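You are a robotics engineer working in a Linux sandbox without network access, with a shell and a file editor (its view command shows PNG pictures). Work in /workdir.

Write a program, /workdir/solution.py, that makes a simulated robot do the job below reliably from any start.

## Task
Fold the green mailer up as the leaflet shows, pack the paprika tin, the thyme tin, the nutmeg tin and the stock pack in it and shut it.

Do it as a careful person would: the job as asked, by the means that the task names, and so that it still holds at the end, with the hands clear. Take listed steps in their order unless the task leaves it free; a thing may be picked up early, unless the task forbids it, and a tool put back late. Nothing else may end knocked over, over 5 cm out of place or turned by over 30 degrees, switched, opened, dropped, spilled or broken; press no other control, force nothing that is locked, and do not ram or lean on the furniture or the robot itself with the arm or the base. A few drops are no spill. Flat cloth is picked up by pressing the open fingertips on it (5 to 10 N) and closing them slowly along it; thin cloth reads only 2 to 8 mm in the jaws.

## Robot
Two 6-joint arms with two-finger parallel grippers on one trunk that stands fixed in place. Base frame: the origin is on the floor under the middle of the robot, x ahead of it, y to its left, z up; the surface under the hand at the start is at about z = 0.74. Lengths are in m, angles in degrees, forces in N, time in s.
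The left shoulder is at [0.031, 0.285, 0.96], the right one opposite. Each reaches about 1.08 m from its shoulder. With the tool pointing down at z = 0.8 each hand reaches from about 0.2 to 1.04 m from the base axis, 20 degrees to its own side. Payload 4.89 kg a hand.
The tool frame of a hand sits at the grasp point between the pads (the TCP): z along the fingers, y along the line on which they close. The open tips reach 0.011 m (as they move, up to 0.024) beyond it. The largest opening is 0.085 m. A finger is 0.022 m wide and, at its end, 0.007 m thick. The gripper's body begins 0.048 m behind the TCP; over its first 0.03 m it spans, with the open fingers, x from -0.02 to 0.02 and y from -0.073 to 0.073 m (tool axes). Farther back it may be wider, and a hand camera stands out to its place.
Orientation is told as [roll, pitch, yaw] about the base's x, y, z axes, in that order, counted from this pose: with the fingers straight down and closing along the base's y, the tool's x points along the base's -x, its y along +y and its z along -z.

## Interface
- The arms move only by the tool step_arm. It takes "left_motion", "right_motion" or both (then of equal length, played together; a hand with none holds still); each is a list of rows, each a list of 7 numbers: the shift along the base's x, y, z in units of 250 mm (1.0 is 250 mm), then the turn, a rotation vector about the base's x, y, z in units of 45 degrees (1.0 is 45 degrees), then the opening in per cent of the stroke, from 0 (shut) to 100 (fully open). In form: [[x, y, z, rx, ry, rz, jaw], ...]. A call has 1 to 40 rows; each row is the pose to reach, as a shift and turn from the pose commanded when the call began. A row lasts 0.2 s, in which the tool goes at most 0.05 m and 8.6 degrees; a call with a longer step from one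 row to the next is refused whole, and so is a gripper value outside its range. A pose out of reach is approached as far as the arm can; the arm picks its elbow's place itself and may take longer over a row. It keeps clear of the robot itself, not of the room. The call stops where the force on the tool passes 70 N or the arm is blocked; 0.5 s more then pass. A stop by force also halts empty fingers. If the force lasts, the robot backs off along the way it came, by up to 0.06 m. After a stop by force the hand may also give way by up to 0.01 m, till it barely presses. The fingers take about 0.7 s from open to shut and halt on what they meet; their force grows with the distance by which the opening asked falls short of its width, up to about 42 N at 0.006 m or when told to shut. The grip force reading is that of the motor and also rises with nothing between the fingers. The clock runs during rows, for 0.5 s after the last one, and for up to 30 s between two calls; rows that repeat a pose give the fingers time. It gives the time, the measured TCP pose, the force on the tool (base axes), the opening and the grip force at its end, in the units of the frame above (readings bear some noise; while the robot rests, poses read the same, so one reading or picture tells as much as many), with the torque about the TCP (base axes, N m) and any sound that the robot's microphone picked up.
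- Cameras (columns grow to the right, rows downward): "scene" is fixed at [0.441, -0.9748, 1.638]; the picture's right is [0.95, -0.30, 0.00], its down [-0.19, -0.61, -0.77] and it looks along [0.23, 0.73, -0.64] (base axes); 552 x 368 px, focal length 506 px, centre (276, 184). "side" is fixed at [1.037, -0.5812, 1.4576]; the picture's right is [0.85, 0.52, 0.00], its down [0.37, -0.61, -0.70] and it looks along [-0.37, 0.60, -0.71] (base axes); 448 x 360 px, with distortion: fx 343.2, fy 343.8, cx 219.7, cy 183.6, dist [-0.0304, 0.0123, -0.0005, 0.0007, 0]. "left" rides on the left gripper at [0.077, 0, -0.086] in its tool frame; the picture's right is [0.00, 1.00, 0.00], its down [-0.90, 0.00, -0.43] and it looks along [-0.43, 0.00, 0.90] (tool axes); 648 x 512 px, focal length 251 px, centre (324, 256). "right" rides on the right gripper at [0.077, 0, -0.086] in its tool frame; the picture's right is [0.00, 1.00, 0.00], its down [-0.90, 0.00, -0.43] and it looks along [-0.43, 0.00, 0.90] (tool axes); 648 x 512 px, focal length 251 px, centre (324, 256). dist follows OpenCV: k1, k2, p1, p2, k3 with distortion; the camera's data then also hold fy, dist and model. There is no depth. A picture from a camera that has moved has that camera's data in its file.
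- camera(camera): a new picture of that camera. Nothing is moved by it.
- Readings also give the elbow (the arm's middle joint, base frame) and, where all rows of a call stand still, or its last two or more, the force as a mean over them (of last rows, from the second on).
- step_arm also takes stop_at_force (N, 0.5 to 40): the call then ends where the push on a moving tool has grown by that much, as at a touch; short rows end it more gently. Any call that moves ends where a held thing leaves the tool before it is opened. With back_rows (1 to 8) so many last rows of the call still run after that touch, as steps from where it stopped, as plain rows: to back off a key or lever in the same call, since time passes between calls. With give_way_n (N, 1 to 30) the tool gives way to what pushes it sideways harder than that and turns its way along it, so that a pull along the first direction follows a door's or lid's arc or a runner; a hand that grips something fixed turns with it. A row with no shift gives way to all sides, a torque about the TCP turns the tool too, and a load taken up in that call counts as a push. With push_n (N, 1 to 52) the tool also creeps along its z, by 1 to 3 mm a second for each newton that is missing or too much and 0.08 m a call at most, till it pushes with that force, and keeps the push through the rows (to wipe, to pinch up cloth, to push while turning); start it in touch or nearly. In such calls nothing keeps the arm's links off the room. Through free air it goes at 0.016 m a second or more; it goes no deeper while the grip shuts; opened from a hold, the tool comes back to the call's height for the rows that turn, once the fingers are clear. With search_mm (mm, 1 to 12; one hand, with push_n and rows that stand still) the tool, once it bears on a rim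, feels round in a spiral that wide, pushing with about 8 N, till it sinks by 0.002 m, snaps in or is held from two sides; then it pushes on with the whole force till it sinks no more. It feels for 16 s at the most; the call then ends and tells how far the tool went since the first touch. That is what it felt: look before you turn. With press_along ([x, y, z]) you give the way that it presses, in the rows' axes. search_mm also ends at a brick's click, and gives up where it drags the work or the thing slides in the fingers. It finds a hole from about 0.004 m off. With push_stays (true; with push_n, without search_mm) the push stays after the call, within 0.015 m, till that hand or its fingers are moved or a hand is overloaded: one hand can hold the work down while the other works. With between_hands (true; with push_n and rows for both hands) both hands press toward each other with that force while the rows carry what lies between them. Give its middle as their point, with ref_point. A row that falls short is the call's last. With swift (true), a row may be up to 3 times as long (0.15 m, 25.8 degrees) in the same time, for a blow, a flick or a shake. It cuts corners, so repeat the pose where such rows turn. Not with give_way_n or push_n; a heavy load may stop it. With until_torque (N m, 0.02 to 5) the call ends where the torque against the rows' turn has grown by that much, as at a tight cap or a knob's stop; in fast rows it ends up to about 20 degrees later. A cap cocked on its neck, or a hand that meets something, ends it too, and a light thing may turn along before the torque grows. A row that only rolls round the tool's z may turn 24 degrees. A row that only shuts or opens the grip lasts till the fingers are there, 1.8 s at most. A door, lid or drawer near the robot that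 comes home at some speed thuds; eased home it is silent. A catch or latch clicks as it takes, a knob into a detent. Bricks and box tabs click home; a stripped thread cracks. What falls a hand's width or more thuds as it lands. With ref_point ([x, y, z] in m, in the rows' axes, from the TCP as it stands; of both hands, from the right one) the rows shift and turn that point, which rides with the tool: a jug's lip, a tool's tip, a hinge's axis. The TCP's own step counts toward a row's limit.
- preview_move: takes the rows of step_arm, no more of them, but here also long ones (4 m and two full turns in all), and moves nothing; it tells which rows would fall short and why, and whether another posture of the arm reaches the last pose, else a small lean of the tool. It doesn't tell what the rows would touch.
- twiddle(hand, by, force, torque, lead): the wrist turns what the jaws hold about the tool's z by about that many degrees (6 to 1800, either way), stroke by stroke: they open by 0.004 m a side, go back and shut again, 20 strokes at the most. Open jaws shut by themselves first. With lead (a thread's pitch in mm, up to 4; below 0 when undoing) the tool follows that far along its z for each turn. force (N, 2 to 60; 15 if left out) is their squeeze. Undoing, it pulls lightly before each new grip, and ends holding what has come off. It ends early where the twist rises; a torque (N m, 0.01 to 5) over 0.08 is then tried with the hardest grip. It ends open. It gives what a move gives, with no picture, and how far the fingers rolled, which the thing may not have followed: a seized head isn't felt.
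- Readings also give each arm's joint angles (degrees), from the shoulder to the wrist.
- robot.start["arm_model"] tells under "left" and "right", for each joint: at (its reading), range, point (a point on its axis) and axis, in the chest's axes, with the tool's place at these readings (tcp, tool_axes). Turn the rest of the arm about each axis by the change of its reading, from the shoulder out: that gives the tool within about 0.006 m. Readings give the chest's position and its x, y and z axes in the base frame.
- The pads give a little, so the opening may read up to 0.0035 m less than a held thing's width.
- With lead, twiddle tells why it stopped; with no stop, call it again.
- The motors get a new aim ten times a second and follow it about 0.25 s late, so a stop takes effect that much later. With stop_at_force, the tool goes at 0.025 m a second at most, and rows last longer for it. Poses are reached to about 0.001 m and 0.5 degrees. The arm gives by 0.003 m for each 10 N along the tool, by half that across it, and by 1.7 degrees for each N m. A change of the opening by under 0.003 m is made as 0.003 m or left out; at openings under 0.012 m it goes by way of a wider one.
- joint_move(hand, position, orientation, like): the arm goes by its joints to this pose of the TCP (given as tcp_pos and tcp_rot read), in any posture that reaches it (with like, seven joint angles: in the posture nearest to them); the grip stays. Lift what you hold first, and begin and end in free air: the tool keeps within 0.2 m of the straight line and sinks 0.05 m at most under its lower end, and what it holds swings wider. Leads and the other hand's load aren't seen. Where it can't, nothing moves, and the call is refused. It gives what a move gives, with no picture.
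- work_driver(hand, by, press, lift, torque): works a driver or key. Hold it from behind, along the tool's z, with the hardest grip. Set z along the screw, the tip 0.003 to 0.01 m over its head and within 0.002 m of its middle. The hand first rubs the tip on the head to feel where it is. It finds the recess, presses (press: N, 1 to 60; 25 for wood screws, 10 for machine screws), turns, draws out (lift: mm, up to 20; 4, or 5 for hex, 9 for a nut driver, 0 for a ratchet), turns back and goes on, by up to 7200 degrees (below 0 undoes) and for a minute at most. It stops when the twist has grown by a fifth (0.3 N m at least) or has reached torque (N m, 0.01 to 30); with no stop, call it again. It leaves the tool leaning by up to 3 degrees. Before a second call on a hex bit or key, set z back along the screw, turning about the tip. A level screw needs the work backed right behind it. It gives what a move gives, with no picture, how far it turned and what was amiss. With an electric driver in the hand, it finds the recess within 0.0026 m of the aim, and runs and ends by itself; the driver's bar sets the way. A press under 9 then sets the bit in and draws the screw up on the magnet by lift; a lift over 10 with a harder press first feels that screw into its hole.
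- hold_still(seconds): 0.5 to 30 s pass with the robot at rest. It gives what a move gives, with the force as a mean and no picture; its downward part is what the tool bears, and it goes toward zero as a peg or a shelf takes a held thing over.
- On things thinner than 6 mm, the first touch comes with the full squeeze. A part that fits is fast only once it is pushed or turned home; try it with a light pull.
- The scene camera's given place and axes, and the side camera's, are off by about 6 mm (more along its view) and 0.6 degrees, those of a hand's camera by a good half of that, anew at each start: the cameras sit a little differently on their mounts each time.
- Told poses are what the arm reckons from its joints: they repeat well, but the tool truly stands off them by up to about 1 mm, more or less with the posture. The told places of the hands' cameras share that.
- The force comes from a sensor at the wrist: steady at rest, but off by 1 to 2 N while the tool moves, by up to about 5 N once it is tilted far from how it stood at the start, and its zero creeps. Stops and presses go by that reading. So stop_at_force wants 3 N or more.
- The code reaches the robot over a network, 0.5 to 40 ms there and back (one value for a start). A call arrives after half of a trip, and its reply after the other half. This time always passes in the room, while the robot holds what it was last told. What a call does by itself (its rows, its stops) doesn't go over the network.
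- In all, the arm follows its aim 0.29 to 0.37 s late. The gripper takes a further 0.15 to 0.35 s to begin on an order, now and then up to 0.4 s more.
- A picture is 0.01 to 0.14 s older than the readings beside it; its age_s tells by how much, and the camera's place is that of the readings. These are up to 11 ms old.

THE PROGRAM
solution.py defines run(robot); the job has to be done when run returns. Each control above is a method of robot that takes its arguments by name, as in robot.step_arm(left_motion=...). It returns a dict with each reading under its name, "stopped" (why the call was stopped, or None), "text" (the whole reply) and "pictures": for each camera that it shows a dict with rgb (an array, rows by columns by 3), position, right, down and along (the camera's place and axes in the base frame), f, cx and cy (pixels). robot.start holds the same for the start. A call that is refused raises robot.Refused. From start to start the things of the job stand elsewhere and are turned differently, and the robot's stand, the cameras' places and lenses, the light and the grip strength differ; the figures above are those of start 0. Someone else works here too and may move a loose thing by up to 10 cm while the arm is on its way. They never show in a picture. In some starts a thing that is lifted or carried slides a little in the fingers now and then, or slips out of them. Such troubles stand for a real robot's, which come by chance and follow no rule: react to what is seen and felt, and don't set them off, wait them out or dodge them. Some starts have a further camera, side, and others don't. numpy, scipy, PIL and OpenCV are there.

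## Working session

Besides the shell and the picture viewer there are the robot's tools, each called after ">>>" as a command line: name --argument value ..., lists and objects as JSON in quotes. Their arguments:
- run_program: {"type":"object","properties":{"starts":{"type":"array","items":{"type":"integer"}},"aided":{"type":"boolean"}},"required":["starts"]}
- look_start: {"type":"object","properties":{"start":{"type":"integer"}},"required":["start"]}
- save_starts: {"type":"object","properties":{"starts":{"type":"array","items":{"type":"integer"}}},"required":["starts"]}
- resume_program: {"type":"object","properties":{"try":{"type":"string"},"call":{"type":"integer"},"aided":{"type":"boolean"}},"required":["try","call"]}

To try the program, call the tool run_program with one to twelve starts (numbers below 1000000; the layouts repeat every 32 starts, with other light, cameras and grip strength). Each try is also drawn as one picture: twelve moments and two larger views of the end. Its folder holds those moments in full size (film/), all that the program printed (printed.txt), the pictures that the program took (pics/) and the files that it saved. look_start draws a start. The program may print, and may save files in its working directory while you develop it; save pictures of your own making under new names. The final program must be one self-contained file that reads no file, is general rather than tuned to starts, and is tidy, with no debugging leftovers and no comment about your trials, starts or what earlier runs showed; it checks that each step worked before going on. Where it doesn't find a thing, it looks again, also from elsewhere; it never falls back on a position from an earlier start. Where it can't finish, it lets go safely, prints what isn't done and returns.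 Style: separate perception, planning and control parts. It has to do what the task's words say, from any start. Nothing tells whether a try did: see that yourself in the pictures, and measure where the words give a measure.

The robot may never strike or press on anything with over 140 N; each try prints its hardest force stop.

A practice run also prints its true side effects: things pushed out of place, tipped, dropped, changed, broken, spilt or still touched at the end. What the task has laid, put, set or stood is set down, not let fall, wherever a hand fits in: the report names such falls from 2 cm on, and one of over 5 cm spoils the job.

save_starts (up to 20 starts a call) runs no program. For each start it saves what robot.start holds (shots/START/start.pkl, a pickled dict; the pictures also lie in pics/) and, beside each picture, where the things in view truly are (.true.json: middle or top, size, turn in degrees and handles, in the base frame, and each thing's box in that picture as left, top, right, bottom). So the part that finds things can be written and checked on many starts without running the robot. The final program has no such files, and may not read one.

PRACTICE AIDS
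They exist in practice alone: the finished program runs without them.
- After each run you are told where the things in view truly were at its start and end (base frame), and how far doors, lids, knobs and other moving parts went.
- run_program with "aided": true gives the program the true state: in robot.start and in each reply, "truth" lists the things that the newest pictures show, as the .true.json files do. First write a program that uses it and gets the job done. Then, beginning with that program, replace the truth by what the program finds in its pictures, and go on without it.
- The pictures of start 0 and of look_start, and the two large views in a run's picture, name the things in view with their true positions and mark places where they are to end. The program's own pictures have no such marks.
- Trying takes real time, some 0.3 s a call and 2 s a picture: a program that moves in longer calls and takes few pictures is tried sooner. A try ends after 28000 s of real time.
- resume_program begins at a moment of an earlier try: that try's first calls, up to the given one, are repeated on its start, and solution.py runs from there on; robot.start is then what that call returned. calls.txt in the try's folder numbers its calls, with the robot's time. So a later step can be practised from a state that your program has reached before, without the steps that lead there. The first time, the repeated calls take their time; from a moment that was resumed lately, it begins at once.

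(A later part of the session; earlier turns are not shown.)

```bash
cd /workdir && cat src/1_geometry.py src/2_perception.py
```

```text
"""Fold a roll-end mailer, pack three tins and a stock pack in it and shut it.

Lengths are in mm, angles in degrees and forces in N. The table frame has x to the robot's right,
y away from it and z up from the table top. The mailer's frame lies in the middle of its floor,
with y toward the lid. A side is -1 (left) or +1 (right), for the mailer and for the hands alike.
"""
from contextlib import contextmanager, suppress
from dataclasses import dataclass, field, replace

import cv2
import numpy as np
from scipy.optimize import least_squares
from scipy.spatial.transform import Rotation

# ======================================================================================
# Geometry
# ======================================================================================

LEFT, RIGHT = -1, 1
SIDES = (LEFT, RIGHT)
NAME = {LEFT: "left", RIGHT: "right"}
X, Y, Z = np.eye(3)
TABLE_HEIGHT = 740.0
BASE_TO_TABLE = np.array([[0.0, -1, 0], [1, 0, 0], [0, 0, 1]])
OPEN = 85.0
CARD = 3.0
WORK_LINE = 15.0  # The mailer is worked on at this x, which keeps the left wrist off the wall.


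class Failure(Exception):
    """A step could not be brought to its end."""


def vec(*values):
    return np.array(values, float)


def cos_sin(angle):
    return vec(np.cos(np.radians(angle)), np.sin(np.radians(angle)))


def turn(axis, angle):
    return cv2.Rodrigues(np.asarray(axis, float) * np.radians(angle))[0]


def wrap(angle, period=360):
    return (angle + period / 2) % period - period / 2


def table_point(base_point):
    return BASE_TO_TABLE @ (1000 * np.asarray(base_point, float)) - TABLE_HEIGHT * Z


def tip_reach(opening):
    """How far the fingertips stand beyond the TCP at this opening."""
    return np.sqrt(57.5**2 - (opening / 2 - 5.7) ** 2) - 33.2


def attitude(spin=0.0, right=0.0, back=0.0):
    """Tool axes: upright with the jaws along x and the camera in front, then spun and leant."""
    upright = np.array([[0.0, -1, 0], [-1, 0, 0], [0, 0, -1]])
    return turn(X, -back) @ turn(Y, right) @ turn(Z, spin) @ upright


@dataclass(frozen=True)
class Frame:
    """A place and a turn on the table top."""

    x: float = 0.0
    y: float = 0.0
    yaw: float = 0.0

    @property
    def axes(self):
        return turn(Z, self.yaw)

    @property
    def origin(self):
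        return vec(self.x, self.y, 0)

    def outward(self, points):
        return np.asarray(points, float) @ self.axes.T + self.origin

    def inward(self, points):
        return (np.asarray(points, float) - self.origin) @ self.axes


# ---- The die-cut blank ----------------------------------------------------------------

@dataclass(frozen=True)
class Panel:
    """A convex piece of the flat blank; a positive fold about its crease raises it."""

    outline: list
    parent: str = None
    crease: tuple = None
    axis: tuple = None


def blank_pattern():
    def band(half_width, start, end):
        return [(-half_width, start), (half_width, start), (half_width, end), (-half_width, end)]

    tuck = [(88, 231.5), (88, 266), (83, 278), (70, 284)]
    panels = {
        "floor": Panel(band(103.3, -59, 59)),
        "front wall": Panel(band(100, -117, -59), "floor", (0, -59), (-1, 0)),
        "back wall": Panel(band(100, 59, 117), "floor", (0, 59), (1, 0)),
        "lid": Panel(band(92, 117, 231.5), "back wall", (0, 117), (1, 0)),
        "tuck": Panel(tuck + [(-x, y) for x, y in tuck[::-1]], "lid", (0, 231.5), (1, 0)),
    }
    ear = [(100, 63), (151, 63), (155, 67), (155, 100), (132, 113), (100, 115)]
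    flaps = {
        "front ear": ("front wall", [(x, -y) for x, y in ear]),
        "back ear": ("back wall", ear),
        "outer wall": ("floor", [(103.3, -60), (161.4, -60), (161.4, 60), (103.3, 60)]),
        "wall top": ("outer wall", [(161.4, -56), (168.1, -56), (168.1, 56), (161.4, 56)]),
        "inner wall": ("wall top", [(168.1, -56), (224.5, -53.5), (224.5, 53.5), (168.1, 56)]),
        "wing": ("lid", [(92, 120), (104, 123), (114, 130), (126, 144), (141, 168), (141, 208), (92, 225)]),
    }
    for side in SIDES:
        for name, (parent, outline) in flaps.items():
            outline = [(side * x, y) for x, y in outline]
            parent = part(side, parent) if parent in flaps else parent
            panels[part(side, name)] = Panel(outline, parent, (outline[0][0], 0), (0, -side))
    return panels


def part(side, name):
    return f"{NAME[side]} {name}"


PANELS = blank_pattern()


@dataclass(frozen=True)
class Mailer:
    """Where the mailer lies and how far each crease is folded."""

    frame: Frame = Frame()
    folds: dict = field(default_factory=dict)

    def fold(self, name):
        return self.folds.get(name, 0.0)

    def folded(self, changes):
        return replace(self, folds={**self.folds, **changes})

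    def placements(self):
        """For each panel, the rotation and shift that take it from the pattern to the table frame."""
        placed = {"floor": (self.frame.axes, self.frame.origin + CARD / 2 * Z)}
        for name, panel in PANELS.items():
            if panel.parent:
                rotation, shift = placed[panel.parent]
                own, crease = turn((*panel.axis, 0), self.fold(name)), vec(*panel.crease, 0)
                placed[name] = (rotation @ own, rotation @ (crease - own @ crease) + shift)
        return placed

    def corners(self):
        """The corners of each panel's slab."""
        return [np.array([(x, y, z) for x, y in PANELS[name].outline for z in (-CARD / 2, CARD / 2)])
                @ rotation.T + shift for name, (rotation, shift) in self.placements().items()]


# ---- The things to pack ---------------------------------------------------------------

STOCK = "stock pack"
HUES = {"paprika tin": (-22, 12), "nutmeg tin": (13, 31), STOCK: (34, 58), "thyme tin": (-105, -50)}
TIN_SIZE, STOCK_SIZE = vec(48, 48, 20), vec(64, 32, 19)


@dataclass(frozen=True)
class Footprint:
    """A rectangle on the table, grown by a radius."""

    frame: Frame
    half: tuple
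    radius: float = 0.0

    def gap(self, points):
        """The least distance from these points to it; below 0 for one inside."""
        beyond = np.abs(self.frame.inward(points)[:, :2]) - self.half
        return np.min(np.linalg.norm(np.maximum(beyond, 0), axis=1) + np.minimum(beyond.max(axis=1), 0)) - self.radius


@dataclass(frozen=True)
class Thing:
    """A tin or the stock pack, whose long side lies along its frame's x."""

    name: str
    frame: Frame

    @property
    def size(self):
        return STOCK_SIZE if self.name == STOCK else TIN_SIZE

    @property
    def place(self):
        return vec(self.frame.x, self.frame.y)

    @property
    def footprint(self):
        if self.name == STOCK:
            return Footprint(self.frame, self.size[:2] / 2)
        return Footprint(self.frame, (0, 0), self.size[0] / 2)

    def corners(self, foot=0.0):
        if self.name == STOCK:
            rim = [self.size[:2] / 2 * (x, y) for x in np.linspace(-1, 1, 7) for y in (-1, 0, 1)]
        else:
            rim = [self.size[0] / 2 * cos_sin(angle) for angle in range(0, 360, 12)]
        return self.frame.outward([(*point, foot + z) for z in (0, self.size[2]) for point in rim])


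# ======================================================================================
# Perception
# ======================================================================================

# The part of a hand camera's picture that the open gripper hides, in units of the focal length.
GRIPPER_SHADOW = [(0, 0.65), (0.41, 0.65), (0.28, 0.35), (0.29, 0.12), (0.51, 0.12), (0.66, 0.35),
                  (0.94, 0.44), (1.6, 0.95), (1.6, 1.5), (0, 1.5)]


class View:
    """One picture of a hand camera. Its trim corrects how that camera sits on its mount."""

    def __init__(self, side, picture, trim):
        self.side, self.trim = side, trim
        self.position = table_point(picture["position"])
        self.axes = np.array([picture[key] for key in ("right", "down", "along")]) @ BASE_TO_TABLE.T
        self.focal = vec(picture["f"], picture.get("fy", picture["f"]))
        self.middle = vec(picture["cx"], picture["cy"]) - 0.5
        self.distortion = picture.get("dist")
        rgb = cv2.GaussianBlur(np.asarray(picture["rgb"], np.float32), (0, 0), 0.6)
        self.clear = np.zeros(rgb.shape[:2], np.float32)
        self.clear[3:-3, 3:-3] = 1
        for side in SIDES:
            shadow = np.array(GRIPPER_SHADOW) * (side, 1) * self.focal + self.middle
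            cv2.fillPoly(self.clear, [np.round(shadow).astype(np.int32)], 0)
        self.rgb = self._balanced(rgb)
        red, green, blue = cv2.split(self.rgb)
        self.excess = np.minimum(green - red, 4 * (green - blue) + 20)
        self.tint = self.excess / (green + red + 20)
        self.green = np.clip((self.tint - 0.1) / 0.12, 0, 1)

    def _balanced(self, rgb):
        """The picture with the colour cast of its bright, pale parts taken out."""
        pixels = rgb[::4, ::4][self.clear[::4, ::4] > 0]
        pale = pixels[pixels.min(axis=1) >= np.percentile(pixels.min(axis=1), 70)]
        white = np.median(pale, axis=0) + 1
        return rgb * (white.mean() / white)

    @property
    def eye(self):
        return self.position + self.trim[:3] @ self.axes

    def project(self, points):
        axes = cv2.Rodrigues(np.radians(self.trim[3:]))[0] @ self.axes
        local = (np.asarray(points, float) - self.eye) @ axes.T
        flat = local[..., :2] / np.maximum(local[..., 2:], 1.0)
        if self.distortion is not None:
            k1, k2, p1, p2, k3 = self.distortion
            x, y = np.clip(flat[..., 0], -2, 2), np.clip(flat[..., 1], -2, 2)
            r2 = x * x + y * y
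            radial = 1 + r2 * (k1 + r2 * (k2 + r2 * k3))
            flat = np.stack([x * radial + 2 * p1 * x * y + p2 * (r2 + 2 * x * x),
                             y * radial + 2 * p2 * x * y + p1 * (r2 + 2 * y * y)], axis=-1)
        return np.clip(flat * self.focal + self.middle, -5000, 5000)

    def hue_mask(self, name):
        """The pixels that have the colour of this thing."""
        hue, _, value = cv2.split(cv2.cvtColor(self.rgb, cv2.COLOR_RGB2HSV))
        vivid = (value - self.rgb.min(axis=2)) / (value + 25) > 0.3
        low, high = HUES[name]
        return (vivid & (wrap(hue) > low) & (wrap(hue) < high)) * self.clear


def sample(image, pixels):
    """The image's values at a two-dimensional array of pixel places; 0 outside of it."""
    return cv2.remap(image, pixels.astype(np.float32), None, cv2.INTER_LINEAR)


def table_grid(xs, ys, z=0.0):
    x, y = np.meshgrid(xs, ys)
    return np.stack([x, y, np.full(x.shape, z)], axis=-1)


def fused(views, images, points, default=0.0):
    """The mean of the images at these points, over the views that show them."""
    total, weight = 0.2 * default, 0.2
    for view, image in zip(views, images):
        pixels = view.project(points)
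        seen = sample(view.clear, pixels)
        total, weight = total + seen * sample(image, pixels), weight + seen
    return total / weight


# ---- The table's front edge -----------------------------------------------------------

def find_table_edge(views):
    """A frame on the table's front edge: the straight line where the floor gives way to the top."""
    xs, ys = np.arange(-450.0, 451, 10), np.arange(380.0, 700)
    best_score, best = 0.03, None
    for yaw in np.arange(-4, 4.1, 0.25):
        points = Frame(yaw=yaw).outward(table_grid(xs, ys))
        steps = []
        for view in views:
            pixels = view.project(points)
            usable = cv2.erode(sample(view.clear * (view.green < 0.3), pixels), np.ones((17, 1))) > 0.99
            light = np.log(sample(view.rgb.min(axis=2), pixels) + 10)
            kernel = np.float32([[-1], [-1], [-2], [-3], [-4], [0], [4], [3], [2], [1], [1]]) / 11
            steps.append(np.where(usable, np.clip(cv2.filter2D(light, -1, kernel), -0.4, 0.4), np.nan))
        steps = np.hstack(steps)
        scores = np.nansum(steps, axis=1) / (np.isfinite(steps).sum(axis=1) + 40)
        if scores.max() > best_score:
            best_score, best = scores.max(), (ys[scores.argmax()], yaw)
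    return best and Frame(*Frame(yaw=best[1]).outward((WORK_LINE, best[0], 0))[:2], best[1])


# ---- The mailer -----------------------------------------------------------------------

def half_planes(outline):
    """Outward normals and offsets of a convex outline's sides."""
    corners = np.array(outline, float)
    normals = (np.roll(corners, -1, axis=0) - corners)[:, ::-1] * (1, -1)
    normals /= np.linalg.norm(normals, axis=1, keepdims=True)
    normals *= np.sign(np.sum(normals * (corners - corners.mean(axis=0)), axis=1, keepdims=True))
    return normals, np.sum(normals * corners, axis=1)


BOUNDS = [half_planes(panel.outline) for panel in PANELS.values()]


def within(index, points, margin=0.0):
    normals, offsets = BOUNDS[index]
    return np.all(points[..., :2] @ normals.T < offsets + margin, axis=-1)


def rim_samples(spacing=6.0):
    """Points along all panels' rims: panel number, place, outward normal, and whether the rim is cut."""
    owners, places, normals = [], [], []
    for index, panel in enumerate(PANELS.values()):
        corners = np.array(panel.outline, float)
        for start, end, normal in zip(corners, np.roll(corners, -1, axis=0), BOUNDS[index][0]):
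            count = max(1, round(np.linalg.norm(end - start) / spacing))
            for share in (np.arange(count) + 0.5) / count:
                owners.append(index)
                places.append((*(start + share * (end - start)), 0))
                normals.append((*normal, 0))
    places, normals = np.array(places), np.array(normals)
    creased = np.any([within(index, places + 0.8 * normals) for index in range(len(PANELS))], axis=0)
    return np.array(owners), places, normals, ~creased


RIM_OWNER, RIM_PLACE, RIM_NORMAL, RIM_CUT = rim_samples()


def stacked_placements(mailer):
    placed = mailer.placements()
    return np.array([placed[name][0] for name in PANELS]), np.array([placed[name][1] for name in PANELS])


def place_points(placements, owners, points):
    rotations, shifts = placements
    return np.einsum("nij,nj->ni", rotations[owners], points) + shifts[owners]


@dataclass
class Rim:
    """The rim points at which a view should show green giving way to another colour."""

    view: View
    owners: np.ndarray
    points: np.ndarray
    normals: np.ndarray
    seen_at: np.ndarray = None
    found: np.ndarray = None

    def misses(self, placements):
        """How far, in pixels, the model's rim lies from the rim that was seen."""
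        pixels = self.view.project(place_points(placements, self.owners, self.points))
        return np.sum((pixels - self.seen_at) * self.normals, axis=1)[self.found]


def visible_rim(mailer, view):
    rotations, shifts = placements = stacked_placements(mailer)
    eyes = np.einsum("nji,nj->ni", rotations, view.eye - shifts)
    points = RIM_PLACE + np.outer(np.sign(eyes[RIM_OWNER, 2]), CARD / 2 * Z)
    places = place_points(placements, RIM_OWNER, points)
    pixels = view.project(places)
    along = view.project(place_points(placements, RIM_OWNER, points + np.cross(Z, RIM_NORMAL))) - pixels
    across = view.project(place_points(placements, RIM_OWNER, points + RIM_NORMAL)) - pixels
    normals = along[:, ::-1] * (1, -1) / (np.linalg.norm(along, axis=1, keepdims=True) + 1e-9)
    normals *= np.sign(np.sum(normals * across, axis=1, keepdims=True))

    sight = eyes[RIM_OWNER] - points
    distance = np.linalg.norm(sight, axis=1)
    usable = np.abs(sight[:, 2]) > 0.12 * distance
    for index, eye in enumerate(eyes):
        local = (places - shifts[index]) @ rotations[index]
        beyond = local[:, 2] * eye[2] < 0
        crossing = local + (eye - local) * (local[:, 2:] / (local[:, 2:] - eye[2] + 1e-9))
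        usable &= ~(beyond & within(index, crossing, 1.5) & (RIM_OWNER != index))

    silhouette = np.zeros(view.clear.shape, np.uint8)
    for corners in mailer.corners():
        cv2.fillConvexPoly(silhouette, cv2.convexHull(np.round(view.project(corners)).astype(np.int32)), 1)
    on_outline = sample(silhouette, (pixels + 3.5 * normals)[None])[0] == 0
    cut_width = CARD * np.sum(sight * RIM_NORMAL, axis=1) / distance**2 * view.focal[0]
    usable &= on_outline | (RIM_CUT & (cut_width > 1.0))
    usable &= sample(view.clear, pixels[None])[0] > 0.99
    return Rim(view, RIM_OWNER[usable], points[usable], normals[usable], pixels[usable])


def traced_rim(mailer, view, reach):
    """The visible rim, each point moved to the nearest end of the green within so many pixels."""
    rim = visible_rim(mailer, view)
    rim.found = np.zeros(len(rim.owners), bool)
    if len(rim.owners):
        offsets = np.arange(-reach - 3, reach + 3.1, 0.5)
        pixels = rim.seen_at[:, None] + offsets[None, :, None] * rim.normals[:, None]
        tint, excess = sample(view.tint, pixels), sample(view.excess, pixels)
        inside = np.maximum(tint[:, 2:-10], tint[:, :-12])
        outside = np.min([tint[:, 8:-4], tint[:, 10:-2], tint[:, 12:]], axis=0)
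        drop = excess[:, 4:-8] - excess[:, 8:-4]
        peak = (drop >= np.roll(drop, 1, axis=1)) & (drop >= np.roll(drop, -1, axis=1))
        peak[:, [0, -1]] = False
        ends = peak & (drop > 3) & (inside > 0.15) & (outside < 0.62 * inside)
        merit = ends * np.sqrt(np.abs(drop)) / (1 + (offsets[6:-6] / reach) ** 2)
        best, rows = np.clip(merit.argmax(axis=1), 1, drop.shape[1] - 2), np.arange(len(drop))
        before, top, after = (drop[rows, best + k] for k in (-1, 0, 1))
        shift = offsets[6:-6][best] + 0.25 * (after - before) / np.maximum(2 * top - before - after, 1e-3)
        rim.found = ends.any(axis=1)
        rim.seen_at = rim.seen_at + (shift * rim.found)[:, None] * rim.normals
    return rim


def rim_evidence(mailer, views, names=None, reach=2):
    """How many rim points of these panels the views bear out, and how many they should show."""
    wanted = [index for index, name in enumerate(PANELS) if names is None or name in names]
    found = np.concatenate([rim.found[np.isin(rim.owners, wanted)]
                            for rim in (traced_rim(mailer, view, reach) for view in views)])
    return found.sum(), len(found)


def agreement(mailer, views, names=None):
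    found, expected = rim_evidence(mailer, views, names)
    return found / (expected + 1)


def refine(mailer, views, creases=(), trims=(), reaches=(10, 6, 4, 3)):
    """Fit the mailer's place, these creases and, in place, these camera trims to the rims seen."""
    start = np.concatenate([[mailer.frame.x, mailer.frame.y, mailer.frame.yaw],
                            [mailer.fold(name) for name in creases], *trims])
    spread = np.concatenate([[20, 20, 10], np.full(len(creases), 6), *([4, 4, 4, 0.6, 0.6, 0.6] for _ in trims)])

    def unpack(values):
        for number, trim in enumerate(trims):
            trim[:] = values[3 + len(creases) + 6 * number:][:6]
        return Mailer(Frame(*values[:3]), {**mailer.folds, **dict(zip(creases, values[3:]))})

    def residuals(values, rims):
        placements = stacked_placements(unpack(values))
        return np.concatenate([rim.misses(placements) for rim in rims] + [0.5 * (values - start) / spread])

    values = start
    for reach in reaches:
        rims = [traced_rim(unpack(values), view, reach) for view in views]
        values = least_squares(residuals, values, args=(rims,), loss="cauchy", f_scale=reach / 4,
                               x_scale=spread, max_nfev=12).x
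    return unpack(values)


def carried_by(name):
    """This panel and all that hang on it."""
    return [name] + [child for other, panel in PANELS.items() if panel.parent == name for child in carried_by(other)]


def scan_crease(mailer, views, name, low, high):
    """The mailer with this crease at the fold, between low and high, that suits the views best."""
    def merit(fold):
        found, expected = rim_evidence(mailer.folded({name: fold}), views, carried_by(name), reach=3)
        return found - 0.45 * expected

    folds = np.arange(low, high + 1, 2.0 if len(carried_by(name)) > 3 else 4.0)
    merits = np.convolve([merit(fold) for fold in folds], [0.25, 0.5, 0.25], "same")
    return mailer.folded({name: float(folds[merits.argmax()])})


def follow(mailer, views, ranges):
    """The mailer after some work on it: each crease of ranges may now be folded anywhere within its range."""
    mailer = refine(mailer, views, reaches=(10, 6))
    for name, (low, high) in ranges.items():
        mailer = scan_crease(mailer, views, name, low, high)
    return refine(mailer, views, list(ranges), reaches=(6, 4, 3))


def search(mailer, views, span, yaw_span):
    """Look for the mailer, folded as it is, within these spans of its last place and turn."""
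    lattice = table_grid(np.arange(-220.0, 221, 20), np.arange(-110.0, 281, 20)).reshape(-1, 3)
    owners, spots = np.nonzero([within(index, lattice, -2) for index in range(len(PANELS))])
    body = place_points(stacked_placements(replace(mailer, frame=Frame())), owners, lattice[spots])
    greens = [cv2.GaussianBlur(view.green, (0, 0), 2) for view in views]

    def best_near(frame, span, step, yaw):
        offsets = np.arange(-span, span + 1, step)
        origins = table_grid(frame.x + offsets, frame.y + offsets).reshape(-1, 1, 3)
        cover = fused(views, greens, origins + body @ turn(Z, yaw).T, default=0.5).mean(axis=1)
        return cover.max(), Frame(*origins[cover.argmax(), 0, :2], wrap(yaw))

    def best_first(candidates):
        return [frame for _, frame in sorted(candidates, key=lambda candidate: -candidate[0])]

    yaws = mailer.frame.yaw + np.arange(-yaw_span, yaw_span + 1, 9)
    coarse = best_first(best_near(mailer.frame, span, 18, yaw) for yaw in yaws)[:5]
    fine = [best_first(best_near(frame, 16, 4, frame.yaw + more) for more in range(-6, 7, 2))[0] for frame in coarse]
    return max((refine(replace(mailer, frame=frame), views) for frame in fine), key=lambda fit: agreement(fit, views))


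# ---- The things to pack ---------------------------------------------------------------

def find_thing(name, views, xs, ys, foot=0.0):
    """The thing of this name as it lies within a region of the table, or None."""
    masks = [view.hue_mask(name) for view in views]
    grid = table_grid(np.arange(*xs, 4.0), np.arange(*ys, 4.0), foot + 14)
    share = fused(views, masks, grid).astype(np.float32)
    score = cv2.GaussianBlur(share, (0, 0), 2.5) - cv2.GaussianBlur(share, (0, 0), 12)
    if score.max() < 0.2:
        return None
    spot = grid.reshape(-1, 3)[score.argmax()]
    directions = np.array([cos_sin(angle) for angle in range(0, 360, 10)])
    outlines = [(view, blob_extents(view, mask, spot, directions)) for view, mask in zip(views, masks)]
    outlines = [(view, extents) for view, extents in outlines if extents is not None]
    if not outlines:
        return Thing(name, Frame(*spot[:2]))

    def residuals(values):
        corners = Thing(name, Frame(*values)).corners(foot)
        return np.concatenate([(view.project(corners) @ directions.T).max(axis=0) - extents
                               for view, extents in outlines])

    yaws = (-60, -15, 30, 75) if name == STOCK else (0,)
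    fit = min((least_squares(residuals, [*spot[:2], yaw], loss="cauchy", f_scale=1.5, max_nfev=40) for yaw in yaws),
              key=lambda result: result.cost)
    return Thing(name, Frame(*fit.x[:2], wrap(fit.x[2], 180) if name == STOCK else 0.0))


def blob_extents(view, mask, spot, directions):
    """How far the coloured blob at this spot reaches in each direction, or None if it is not all in view."""
    pixel = view.project(spot)
    radius = 24 * view.focal[0] / np.linalg.norm(spot - view.eye)
    ring = view.project(spot + 40 * np.c_[directions, np.zeros(len(directions))])
    if sample(view.clear, ring[None]).min() < 0.99:
        return None
    size = max(2, round(radius / 7))
    solid = cv2.morphologyEx(mask.astype(np.uint8), cv2.MORPH_CLOSE, np.ones((3, 3)))
    cores = cv2.morphologyEx(solid, cv2.MORPH_OPEN, np.ones((size, size)))
    _, labels, _, middles = cv2.connectedComponentsWithStats(cores)
    near = [label for label, middle in enumerate(middles) if label and np.linalg.norm(middle - pixel) < 1.1 * radius]
    rows, columns = np.nonzero(np.isin(labels, near))
    if len(rows) < 0.5 * radius**2:
        return None
    return (np.c_[columns, rows] @ directions.T).max(axis=0) + 0.3
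```

```bash
cd /workdir && cat src/3_planning.py
```

```text
# ======================================================================================
# Planning
# ======================================================================================

BALL = 5.5  # Shut fingertips are nearly a ball, whose middle lies so far up the fingers.


@dataclass(frozen=True)
class Pose:
    """A hand's TCP, its tool axes and the opening of its jaws."""

    point: np.ndarray
    axes: np.ndarray
    opening: float

    def on(self, frame):
        return Pose(frame.outward(self.point), frame.axes @ self.axes, self.opening)

    def shifted(self, x=0.0, y=0.0, z=0.0):
        return replace(self, point=self.point + (x, y, z))

    def withdrawn(self, distance):
        return replace(self, point=self.point - distance * self.axes[:, 2])

    def opened(self, opening):
        return replace(self, opening=min(max(opening, 0.0), OPEN))


@dataclass(frozen=True)
class Stroke:
    """Poses passed in one go, at so many mm and degrees a row; it may end at a force or with a pause."""

    poses: list
    step: float = 40.0
    swing: float = 8.0
    dwell: float = 0.0
    stop: float = None

    def on(self, frame):
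        return replace(self, poses=[pose.on(frame) for pose in self.poses])


@dataclass(frozen=True)
class Hold:
    """A hand that comes straight down from a height and keeps the mailer pressed on the table."""

    side: int
    touch: Pose
    height: float
    force: float = 35.0


def tip(point, axes, opening=0.0, inset=0.0):
    """The pose that brings the fingertips' middle, or a point so far up the fingers, to this point."""
    return Pose(vec(*point) - (tip_reach(opening) - inset) * axes[:, 2], axes, opening)


def ball(point, axes):
    return tip(point, axes, inset=BALL)


def rows_along(aims, paths, step, swing):
    """The rows that take one or both hands from their aims through their paths, in step with each other."""
    rows, last = [], {side: aims[side] for side in paths}
    for index in range(max(map(len, paths.values()))):
        goals = {side: path[min(index, len(path) - 1)] for side, path in paths.items()}
        shifts = {side: goals[side].point - last[side].point for side in paths}
        turns = {side: Rotation.from_matrix(goals[side].axes @ last[side].axes.T).as_rotvec() for side in paths}
        count = int(np.ceil(max(1, *(np.linalg.norm(shift) / step for shift in shifts.values()),
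                                *(np.degrees(np.linalg.norm(angle)) / swing for angle in turns.values()))))
        rows += [{side: Pose(last[side].point + share * shifts[side],
                             Rotation.from_rotvec(share * turns[side]).as_matrix() @ last[side].axes,
                             goals[side].opening) for side in paths} for share in np.arange(1, count + 1) / count]
        last = goals
    return rows


# ---- Places to look from --------------------------------------------------------------

def table_lookout(side, number):
    """Poses high over the table, in the table frame; the spins also show how the camera is mounted."""
    x, y, z, spin, lean = [(270, 730, 250, 90, -20), (190, 690, 250, -40, 0), (220, 580, 260, 0, 0),
                           (250, 790, 250, 30, -5)][number]
    return tip((side * x, y, z), attitude(side * spin, side * lean), OPEN)


def mailer_lookout(side, number=0):
    """Poses beside the mailer, in its frame, from which each step starts and at which it ends."""
    x, y, z, lean, back = [(215, -20, 150, 35, -8), (235, 10, 200, 25, 0), (190, -45, 190, 25, -10)][number]
    return tip((side * x, y, z), attitude(0, side * lean, back), OPEN)


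# ---- Sliding the blank ----------------------------------------------------------------

@dataclass(frozen=True)
class Berth:
    """How the mailer is to lie at the table's edge, and where the two hands press to slide it there."""

    overhang: float
    pivot: np.ndarray
    radius: float
    slack: float

    def goal(self, edge):
        return Frame(*edge.outward((0, self.overhang, 0))[:2], edge.yaw)

    def reached(self, frame, edge):
        ends = self.goal(edge).inward(frame.outward([(side * self.radius, 0, 0) for side in SIDES]))
        return np.abs(ends[:, 1]).max() < self.slack and abs(ends[:, 0].mean()) < 15 and ends[1, 0] > 0

    def pull(self, frame, edge):
        """The frames through which one pull takes the mailer; it is turned only near its goal."""
        start, end = frame.outward(self.pivot), self.goal(edge).outward(self.pivot)
        limit = 56 if np.linalg.norm(end - start) < 60 else 6
        angle = np.clip(wrap(edge.yaw - frame.yaw), -limit, limit)
        shares = np.linspace(0, 1, 7)
        return [Frame(*(start + share * (end - start) - turn(Z, yaw) @ self.pivot)[:2], yaw)
                for share, yaw in zip(shares, frame.yaw + shares * angle)]

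    def pressing_poses(self, side, frames):
        middle = (frames[0].yaw + frames[-1].yaw) / 2
        return [tip(frame.outward(self.pivot) + (*side * self.radius * cos_sin(frame.yaw - middle), CARD),
                    attitude(frame.yaw - middle), 24) for frame in frames]

    def sweep(self, frame, edge):
        """All the frames through which the mailer will pass."""
        frames = [frame]
        while not self.reached(frames[-1], edge):
            frames += self.pull(frames[-1], edge)[1:]
        return frames


BLANK_AT_EDGE = Berth(80, vec(0, 40, 0), 105, 4.5)
FRONT_WALL_OVER_EDGE = Berth(80, vec(0, 5, 0), 170, 16)
SIDE_FLAPS_OVER_EDGE = Berth(34, vec(0, 15, 0), 170, 4.0)
BOX_YAW = 5.0  # The folded box stands askew, so that the wrist which folds the tuck is not stretched straight.


# ---- Holding it down ------------------------------------------------------------------

def floor_hold(side):
    return Hold(side, tip((side * 40, -12, CARD), attitude(side * 90, side * 22)), 95)


def rim_hold(side):
    return Hold(side, ball((side * 102.5, -25, 66.5), attitude(0, side * 40)), 40, 30)


LID_HOLD = Hold(LEFT, tip((-25, -10, CARD), attitude(0, 0, -25), OPEN), 40, 25)
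FLAP_HOLD = Hold(LEFT, tip((-150, -25, CARD), attitude(-90, -35), 45), 90)
FRONT_WALL_HOLD = Hold(LEFT, tip((-35, 12, CARD), attitude(0, 0, -8), OPEN), 95)


# ---- Back wall and front wall ---------------------------------------------------------

def behind_back_wall(fold, radius, x, axes):
    c, s = cos_sin(fold)
    return ball((x, 59 + radius * c + 13 * s, 1.5 + radius * s - 13 * c), axes)


def behind_lid(fold, x=66):
    axes = attitude(np.interp(fold, [15, 90], [-90, 0]), np.interp(fold, [15, 90], [70, 50]),
                    np.interp(fold, [15, 100], [0, 5]))
    return behind_back_wall(fold, np.interp(fold, [15, 60], [205, 196]), x, axes)


def seesaw():
    """The left hand tips the blank over the table's edge, and the right one slips under the lid's end."""
    def presser(z, y=-108):
        return tip((-40, y, z), attitude(-90))

    def lifter(x, z):
        return ball((x, 266, z), attitude(-90, 70))

    approach = {LEFT: [presser(70), presser(14)],
                RIGHT: [tip((190, 150, 100), attitude(-45, 45)), lifter(120, 42)]}
    return approach, [(LEFT, Stroke([presser(-5)], step=4)),
                      (RIGHT, Stroke([lifter(108, 27), lifter(66, 27)], step=15)),
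                      (LEFT, Stroke([presser(8)], step=3)),
                      (LEFT, Stroke([presser(45, -95)]))]


def lid_lift():
    """From under the lid's end, the right hand swings lid and back wall up, and lets them sink back."""
    return [Stroke([behind_lid(fold) for fold in (15, 22, 30, 45, 60, 75, 90, 100, 110)], step=30),
            Stroke([behind_lid(fold) for fold in (90, 70, 55, 42, 34)] + [behind_lid(34, 200)]),
            Stroke([tip((220, 120, 140), attitude(-30, 50))])]


def back_wall_fold(rest, top):
    """The right hand leans the lid forward, runs down to the back wall and creases that hard."""
    def on_wall(fold, right=30, back=10):
        return behind_back_wall(fold, 47, -20, attitude(0, right, back))

    start = min(rest, 85) - 10
    return [Stroke([tip((230, 120, 160), attitude(-20, 50)), behind_lid(start, 200)]),
            Stroke([behind_lid(fold) for fold in np.linspace(start, 122, 7)]),
            Stroke([behind_back_wall(122, 190, 55, attitude(0, 40, 10)),
                    behind_back_wall(121, 100, 30, attitude(0, 35, 10)), on_wall(118, back=15)], step=30),
            Stroke([on_wall(fold) for fold in np.linspace(130, top, 4)], step=8, dwell=6),
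            Stroke([on_wall(fold, 35, back) for fold, back in ((130, 10), (115, 15), (100, 22), (76, 30))], step=20),
            Stroke([tip((120, 110, 90), attitude(0, 40, 15)), tip((230, 80, 120), attitude(0, 35))])]


def front_wall_fold(rest, top):
    """The right hand wedges up the overhanging front wall by its edge, and folds it far over."""
    axes = attitude(0, 12, -25)

    def on_wall(fold):
        outward, inward = cos_sin(180 - fold), cos_sin(90 - fold)
        if fold < 65:
            place = 58 * outward - 1.5 * inward - 10 * cos_sin(25) + 10 * cos_sin(-65)
        else:
            place = 48 * outward - np.interp(fold, [65, 90, 125, 155], [11.5, 13, 11.8, 7]) * inward
        return ball((62, place[0] - 59, place[1] + 1.5), axes)

    start = max(0, rest - 20)
    down = [tip((100, -134, 90), axes), tip((62, -134, 25), axes)]
    if start == 0:
        down += [tip((62, -134, -33), axes), on_wall(0).shifted(z=-18)]
    return [Stroke(down, step=30),
            Stroke([on_wall(fold) for fold in np.linspace(start, 120, 13)], step=8),
            Stroke([on_wall(fold) for fold in np.linspace(128, top, 4)], step=10, dwell=6),
            Stroke([on_wall(fold) for fold in range(135, 60, -15)], step=20),
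            Stroke([tip((120, -110, 100), axes)])]


def wall_nudge(end):
    """The right hand pushes a sagging front (-1) or back (+1) wall upright again."""
    axes = attitude(0, 45, 25) if end > 0 else attitude(0, 25, -10)

    def at(x, y):
        return tip((x, end * y, 45), axes, inset=3).shifted(*(-end * 11 * axes[:, 0]))

    return [Stroke([tip((190, end * 95, 70), axes), at(150, 90), at(78, 85)]),
            Stroke([at(78, 58)], step=8, dwell=1),
            Stroke([at(78, 85), at(170, 90)], step=25)]


# ---- Ears and side walls --------------------------------------------------------------

def ear_fold(side, end, top):
    """One hand sweeps the front (-1) or back (+1) ear of its side far in over the floor."""
    def on_ear(fold):
        c, s = cos_sin(fold)
        x, y = vec(100, -61) + 40 * vec(c, s) + (1.5 + 7 * abs(s) + 11 * abs(c)) * vec(s, -c)
        if end > 0:
            axes = attitude(0, side * np.interp(fold, [70, 120], [50, 15]), np.interp(fold, [25, 60], [0, -22]))
        else:
            axes = attitude(0, side * np.interp(fold, [30, 120], [35, 15]))
        return tip((side * x, -end * y, 20), axes, inset=4)

    axes = attitude(0, side * (50 if end > 0 else 35))
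    way = [(195, 20, 55), (195, 98, 35), (150, 98, 20)]
    return [Stroke([tip((side * x, end * y, z), axes) for x, y, z in way]),
            Stroke([on_ear(fold) for fold in range(-20, 101, 20)], step=25),
            Stroke([on_ear(fold) for fold in np.linspace(100, top, 5)[1:]], step=15, dwell=5),
            Stroke([on_ear(fold) for fold in (135, 115, 95, 75, 60)] + [on_ear(60).shifted(side * 35, 0, 15)])]


def flap_lift(side):
    """From under its overhanging front edge, one hand raises a side flap."""
    axes = attitude(0, side * 8, -27)

    def under(fold):
        c, s = cos_sin(fold)
        offset = np.interp(fold, [0, 45, 80], [14, 16, 11])
        return ball((side * (103.3 + 76 * c + offset * s), -59, 1.5 + 76 * s - offset * c), axes)

    return [Stroke([ball((side * 180, y, z), axes) for y, z in ((-76, 70), (-76, -26), (-59, -26))], step=30),
            Stroke([under(fold) for fold in (0, 10, 20)], step=8),
            Stroke([under(fold) for fold in (35, 50, 65, 80)], step=14, dwell=1),
            Stroke([under(fold) for fold in (60, 40, 25)], step=25),
            Stroke([tip((side * 240, -70, 35), attitude(0, side * 20, -15))])]


def wall_top_crease(side):
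    """One hand stands the raised flap up and bends it over close to the wall's top, so that this crease goes first."""
    def at(x, z, lean):
        return ball((side * x, 0, z), attitude(0, side * lean))

    def behind(fold, radius):
        c, s = cos_sin(fold)
        return at(103.3 + radius * c + 8 * s, 1.5 + radius * s - 8 * c, 62)

    def over(fold, radius, lean):
        c, s = cos_sin(fold)
        return at(103.3 - radius * s + 8 * c, 59.6 + radius * c + 8 * s, lean)

    bend = [(20, 21, 57), (40, 21, 50), (60, 21, 42), (80, 21, 35), (95, 23, 30), (105, 23, 28)]
    return [Stroke([at(232, 45, 52), at(195, 45, 62)]),
            Stroke([behind(*place) for place in ((42, 76), (55, 77), (68, 78), (80, 79), (90, 79))], step=16),
            Stroke([over(*place) for place in bend], step=6, dwell=2),
            Stroke([at(88, 80, 35), at(115, 84, 48), at(150, 72, 58), at(195, 45, 65)], step=25)]


def wall_roll(side):
    """The jaws take the bent flap between them and pinch its inner wall down against the outer one."""
    def jaws(outer, inner):
        x, z = vec(*inner) - outer
        middle = (vec(*inner) + outer) / 2
        return tip((side * middle[0], 0, middle[1]), attitude(0, side * np.degrees(np.arctan2(z, -x))), np.hypot(x, z))

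    def leaning(inner, lean, short=0.0):
        c, s = cos_sin(lean)
        gap = (105 - inner[0] + max(0, -s) * 37.5) / c
        return jaws(inner + gap * vec(c, -s), inner).opened(gap - short)

    gather = [((160, 22), (138, 74)), ((135, 23), (106, 82)), ((113, 24), (74, 78)), ((105.5, 24), (54, 62))]
    fold = [((50, 42), 20), ((57, 27), 5), ((66, 18), -7), ((74, 14), -13), ((79, 14), -13)]
    roll = [((82, 15), -10), ((85, 17), -6), ((89, 19), -2), ((93, 20), 2), ((95, 21), 5)]
    shut = jaws((105, 21), (95, 21))
    return ([Stroke([jaws((200, 22), (181, 66))] * 4)]
            + [Stroke([jaws(*place)], step=10) for place in gather]
            + [Stroke([leaning(*place)] * 2, step=10) for place in fold]
            + [Stroke([leaning(*place, short=4)] * 2, step=10, swing=2) for place in roll]
            + [Stroke([shut.opened(0)] * 3), Stroke([shut.opened(35)] * 3), Stroke([shut.opened(35).shifted(z=70)])])


def wall_seat(side, y, force):
    """One hand presses on the wall's top, to click its tabs into their slots."""
    def at(z):
        return tip((side * 99, y, z), attitude(0, side * 10))

    return [Stroke([at(92), at(80), at(78), at(68)]), Stroke([at(52)], step=3, stop=force), Stroke([at(95)])]


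def wall_pinch(side, z, opening):
    return tip((side * 100, -5, z), attitude(), 10).opened(opening)


# ---- The things to pack ---------------------------------------------------------------

WORK_WIDTH = 335.0  # The hands need the table clear so far to either side of the mailer.
GRIP_HEIGHT = 7.5
CARRY_HEIGHT = 26.0


@dataclass(frozen=True)
class Grasp:
    """A way to take a thing: the jaws' turn, the hand's lean about their line, and the width between them."""

    spin: float
    tilt: float
    width: float

    def at(self, place, lift=0.0):
        axes = turn(Z, self.spin) @ attitude(0, 0, -self.tilt)
        return tip((*place, GRIP_HEIGHT + lift), axes, self.width).opened(self.width - 4)

    def hover(self, place):
        return self.at(place).withdrawn(95).opened(OPEN)


@dataclass(frozen=True)
class Slot:
    """Where a thing is set down in the mailer, and the x to which it is then pushed, out of the hand's way."""

    place: tuple
    tilt: float
    pushed_to: float = None
    level: float = 0.0


TIN_SLOTS = [Slot((-28, 24), 20, -57), Slot((28, -16), 10, 55), Slot((-14, -16), 10)]
STOCK_SLOT = Slot((21, 32), 20)


def finger_spots(place, spin, width, stroke):
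    """The corners of the fingers' footprints when they stand round this place, so far open on each side."""
    spots = [(side * (width / 2 + out), across, 0) for side in SIDES for out in (0, stroke + 13) for across in (-11, 0, 11)]
    return Frame(*place, spin).outward(spots)


def room_among(footprints, points):
    return min([footprint.gap(points) for footprint in footprints], default=np.inf)


def grasps(thing, obstacles, tilts, any_way):
    """The ways to take a thing, the best first. For packing, the stock pack is taken by its ends."""
    if thing.name == STOCK:
        ways = [(wrap(thing.frame.yaw, 180), thing.size[0])]
        ways += [(wrap(thing.frame.yaw + 90, 180), thing.size[1])] * any_way
    else:
        ways = [(spin, thing.size[0]) for spin in (0, 30, -30, 60, -60, 90)]
    ways.sort(key=lambda way: abs(way[0]) / 30 - min(room_among(obstacles, finger_spots(thing.place, *way, 12)), 8))
    return [Grasp(spin, tilt, width) for spin, width in ways for tilt in tilts]


def gap_to_sweep(places, frames):
    """For each place, about its distance from the flat blank as that passes through these frames."""
    local = np.array([frame.inward(np.c_[places, np.zeros(len(places))])[:, :2] for frame in frames])
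    return np.min([(local @ normals.T - offsets).max(axis=-1).min(axis=0) for normals, offsets in BOUNDS], axis=0)


def in_the_way(thing, frames, edge):
    x, y, _ = edge.inward(thing.frame.origin)
    return abs(x) < WORK_WIDTH or thing.frame.y > 890 or y < 25 or gap_to_sweep([thing.place], frames)[0] < 50


def parking_place(thing, others, frames, edge):
    """A free place near a thing, at the side of the table, out of the way of the blank and the hands."""
    xs = np.sign(thing.frame.x) * np.arange(WORK_WIDTH + 25, WORK_WIDTH + 86, 15)
    places = edge.outward(table_grid(xs, np.arange(50, min(350, 860 - edge.y), 15)).reshape(-1, 3))[:, :2]
    room = np.min([gap_to_sweep(places, frames) - 60]
                  + [np.linalg.norm(places - other.place, axis=1) - 85 for other in others], axis=0)
    merit = np.minimum(room, 0) + 0.3 * np.minimum(room, 25) - 0.03 * np.linalg.norm(places - thing.place, axis=1)
    return places[merit.argmax()]


def free_slot(slot, name, packed):
    """The slot, moved clear of the things that lie in the mailer; failing that, a place on top of one."""
    half = Thing(name, Frame()).size[:2] / 2
    footprints = [thing.footprint for thing in packed]

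    def room(place):
        outline = np.vstack([Thing(name, Frame(*place)).corners(), finger_spots(place, 0, 2 * half[0], 3)])
        return min(room_among(footprints, outline), 55 - abs(place[1]) - half[1], 52 - abs(place[0]) - half[0] + 5)

    places = table_grid(np.arange(-28.0, 29, 2), np.arange(-34.0, 35, 2)).reshape(-1, 3)[:, :2]
    best = max(places, key=lambda place: min(room(place), 4) - 0.03 * np.linalg.norm(place - slot.place))
    if room(best) < -1:
        below = min(packed, key=lambda thing: abs(thing.frame.x))
        return Slot(np.clip(below.place, half - (72, 50), (72, 50) - half), slot.tilt, level=below.size[2])
    near = np.linalg.norm(best - slot.place) < 12
    return Slot(best, slot.tilt, slot.pushed_to if near else None)


def tin_push(slot):
    """Shut fingers slide a tin that was set down in the mailer on to its side."""
    way = np.sign(slot.pushed_to)
    axes, (x, y) = attitude(0, 0, -slot.tilt), slot.place
    start, end = x - way * 44, slot.pushed_to - way * 34
    return [Stroke([tip((start, y, z), axes) for z in (88, 84, 80, 32)]),
            Stroke([tip((start, y, 11), axes)], step=5, stop=8),
            Stroke([tip((end, y, 11), axes)], step=8),
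            Stroke([tip((end - way * 6, y, z), axes) for z in (14, 90)])]


def inside_lookout():
    return tip((0, -24, 115), attitude(), OPEN)


# ---- The lid --------------------------------------------------------------------------

def tuck_fold(rest, top):
    """The right hand pinches the upright lid's tuck flap from the side and turns it forward."""
    def at(fold, opening=0.0, x=58):
        c, s = cos_sin(fold)
        return tip((x, 60 - 30 * s, 174 + 30 * c), attitude(fold - 90, 90), opening)

    back = 0.6 * top
    return [Stroke([tip((230, 20, 170), attitude(-45, 45), 50), at(rest, 50, 170), at(rest, 50)]),
            Stroke([at(rest)] * 4),
            Stroke([at(fold) for fold in np.linspace(rest, top, 9)[1:]], swing=5, dwell=4),
            Stroke([at(fold) for fold in np.linspace(top, back, 4)[1:]], swing=5),
            Stroke([at(back, 30)] * 3 + [at(back, 30, 170)])]


def wing_fold(side, gap):
    """Open jaws sweep a wing forward and round, and pinch it toward the lid till they are this far apart."""
    axes = attitude(-side * 90, side * 70)

    def at(x, front, opening=50.0):
        return tip((side * x, front + opening / 2, 110), axes, opening)

    def on_wing(fold):
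        c, s = cos_sin(fold)
        return at(92 + 38 * c + 1.5 * s + np.interp(fold, [0, 60], [-6, 2]),
                  59 - 38 * s + 1.5 * c + np.interp(fold, [0, 60, 100, 130], [7, 5, 1, 0]))

    return [Stroke([tip((side * 195, 50, 140), attitude(-side * 70, side * 55), 50), at(175, 80), at(124, 80)]),
            Stroke([on_wing(fold) for fold in range(0, 121, 15)], step=8),
            Stroke([at(66, 25, 36)] * 3, step=8),
            Stroke([at(60, 35, 26)] * 3, step=8),
            Stroke([at(58, 61 - gap, gap)] * 3, step=8, dwell=5),
            Stroke([at(60, 28, 40)] * 2 + [at(75, 25), at(110, 25), at(165, 25)], step=20)]


def lid_close(side):
    """Open jaws bow the lid and funnel its tuck in behind the front wall; then they push the lid down.

    Gives the strokes up to the tuck's entry, and those after it. Angles are the lid's over the level.
    """
    hinge = vec(59, 59.5)

    def jaws(front, back):
        y, z = back - front
        return tip((0, *(front + back) / 2), attitude(side * 90, 0, -np.degrees(np.arctan2(z, y))),
                   min(OPEN, np.hypot(y, z)))

    def back_finger(point, lean=0.0):
        return jaws(point + OPEN * cos_sin(180 - lean), point)

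    def on_lid(angle, along):
        return hinge + along * cos_sin(180 - angle) + 1.5 * cos_sin(90 - angle)

    def on_tuck(angle, fold, along):
        return hinge + 114.5 * cos_sin(180 - angle) + along * cos_sin(180 - angle + fold) + 1.5 * cos_sin(90 - angle + fold)

    funnel = [(45, 88, 45, 42), (45, 86, 60, 42), (44, 82, 75, 41), (42, 78, 90, 38), (39, 74, 103, 34),
              (34, 68, 112, 30), (28, 62, 113, 28), (22, 60, 110, 24), (16, 60, 104, 16)]
    entry = [Stroke([tip((side * 170, 30, 235), attitude(0, side * 20), OPEN),
                     tip((side * 100, 30, 245), attitude(side * 60), OPEN),
                     back_finger(vec(74, 240)), back_finger(vec(74, 152))]),
             Stroke([back_finger(on_lid(angle, 90), np.interp(angle, [45, 80], [22, 0]))
                     for angle in (90, 80, 72, 66, 60, 52, 45)], step=8)]
    entry += [Stroke([jaws(on_tuck(angle, fold, down), on_lid(angle, along))] * 2, step=8, swing=5)
              for angle, along, fold, down in funnel]
    home = [Stroke([back_finger(on_lid(15, 60))] * 3),
            Stroke([back_finger(on_lid(6, 60))], step=3, stop=15),
            Stroke([back_finger(on_lid(6, 60)).shifted(z=45)])]
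    return entry, home + lid_press(side)


def lid_press(side):
    """Shut fingers press the lid's front down level with the walls."""
    def at(z):
        return tip((0, -45, z), attitude(side * 90))

    return [Stroke([at(115)] * 3 + [at(95)]), Stroke([at(60)], step=3, stop=20, dwell=1), Stroke([at(120)])]
```

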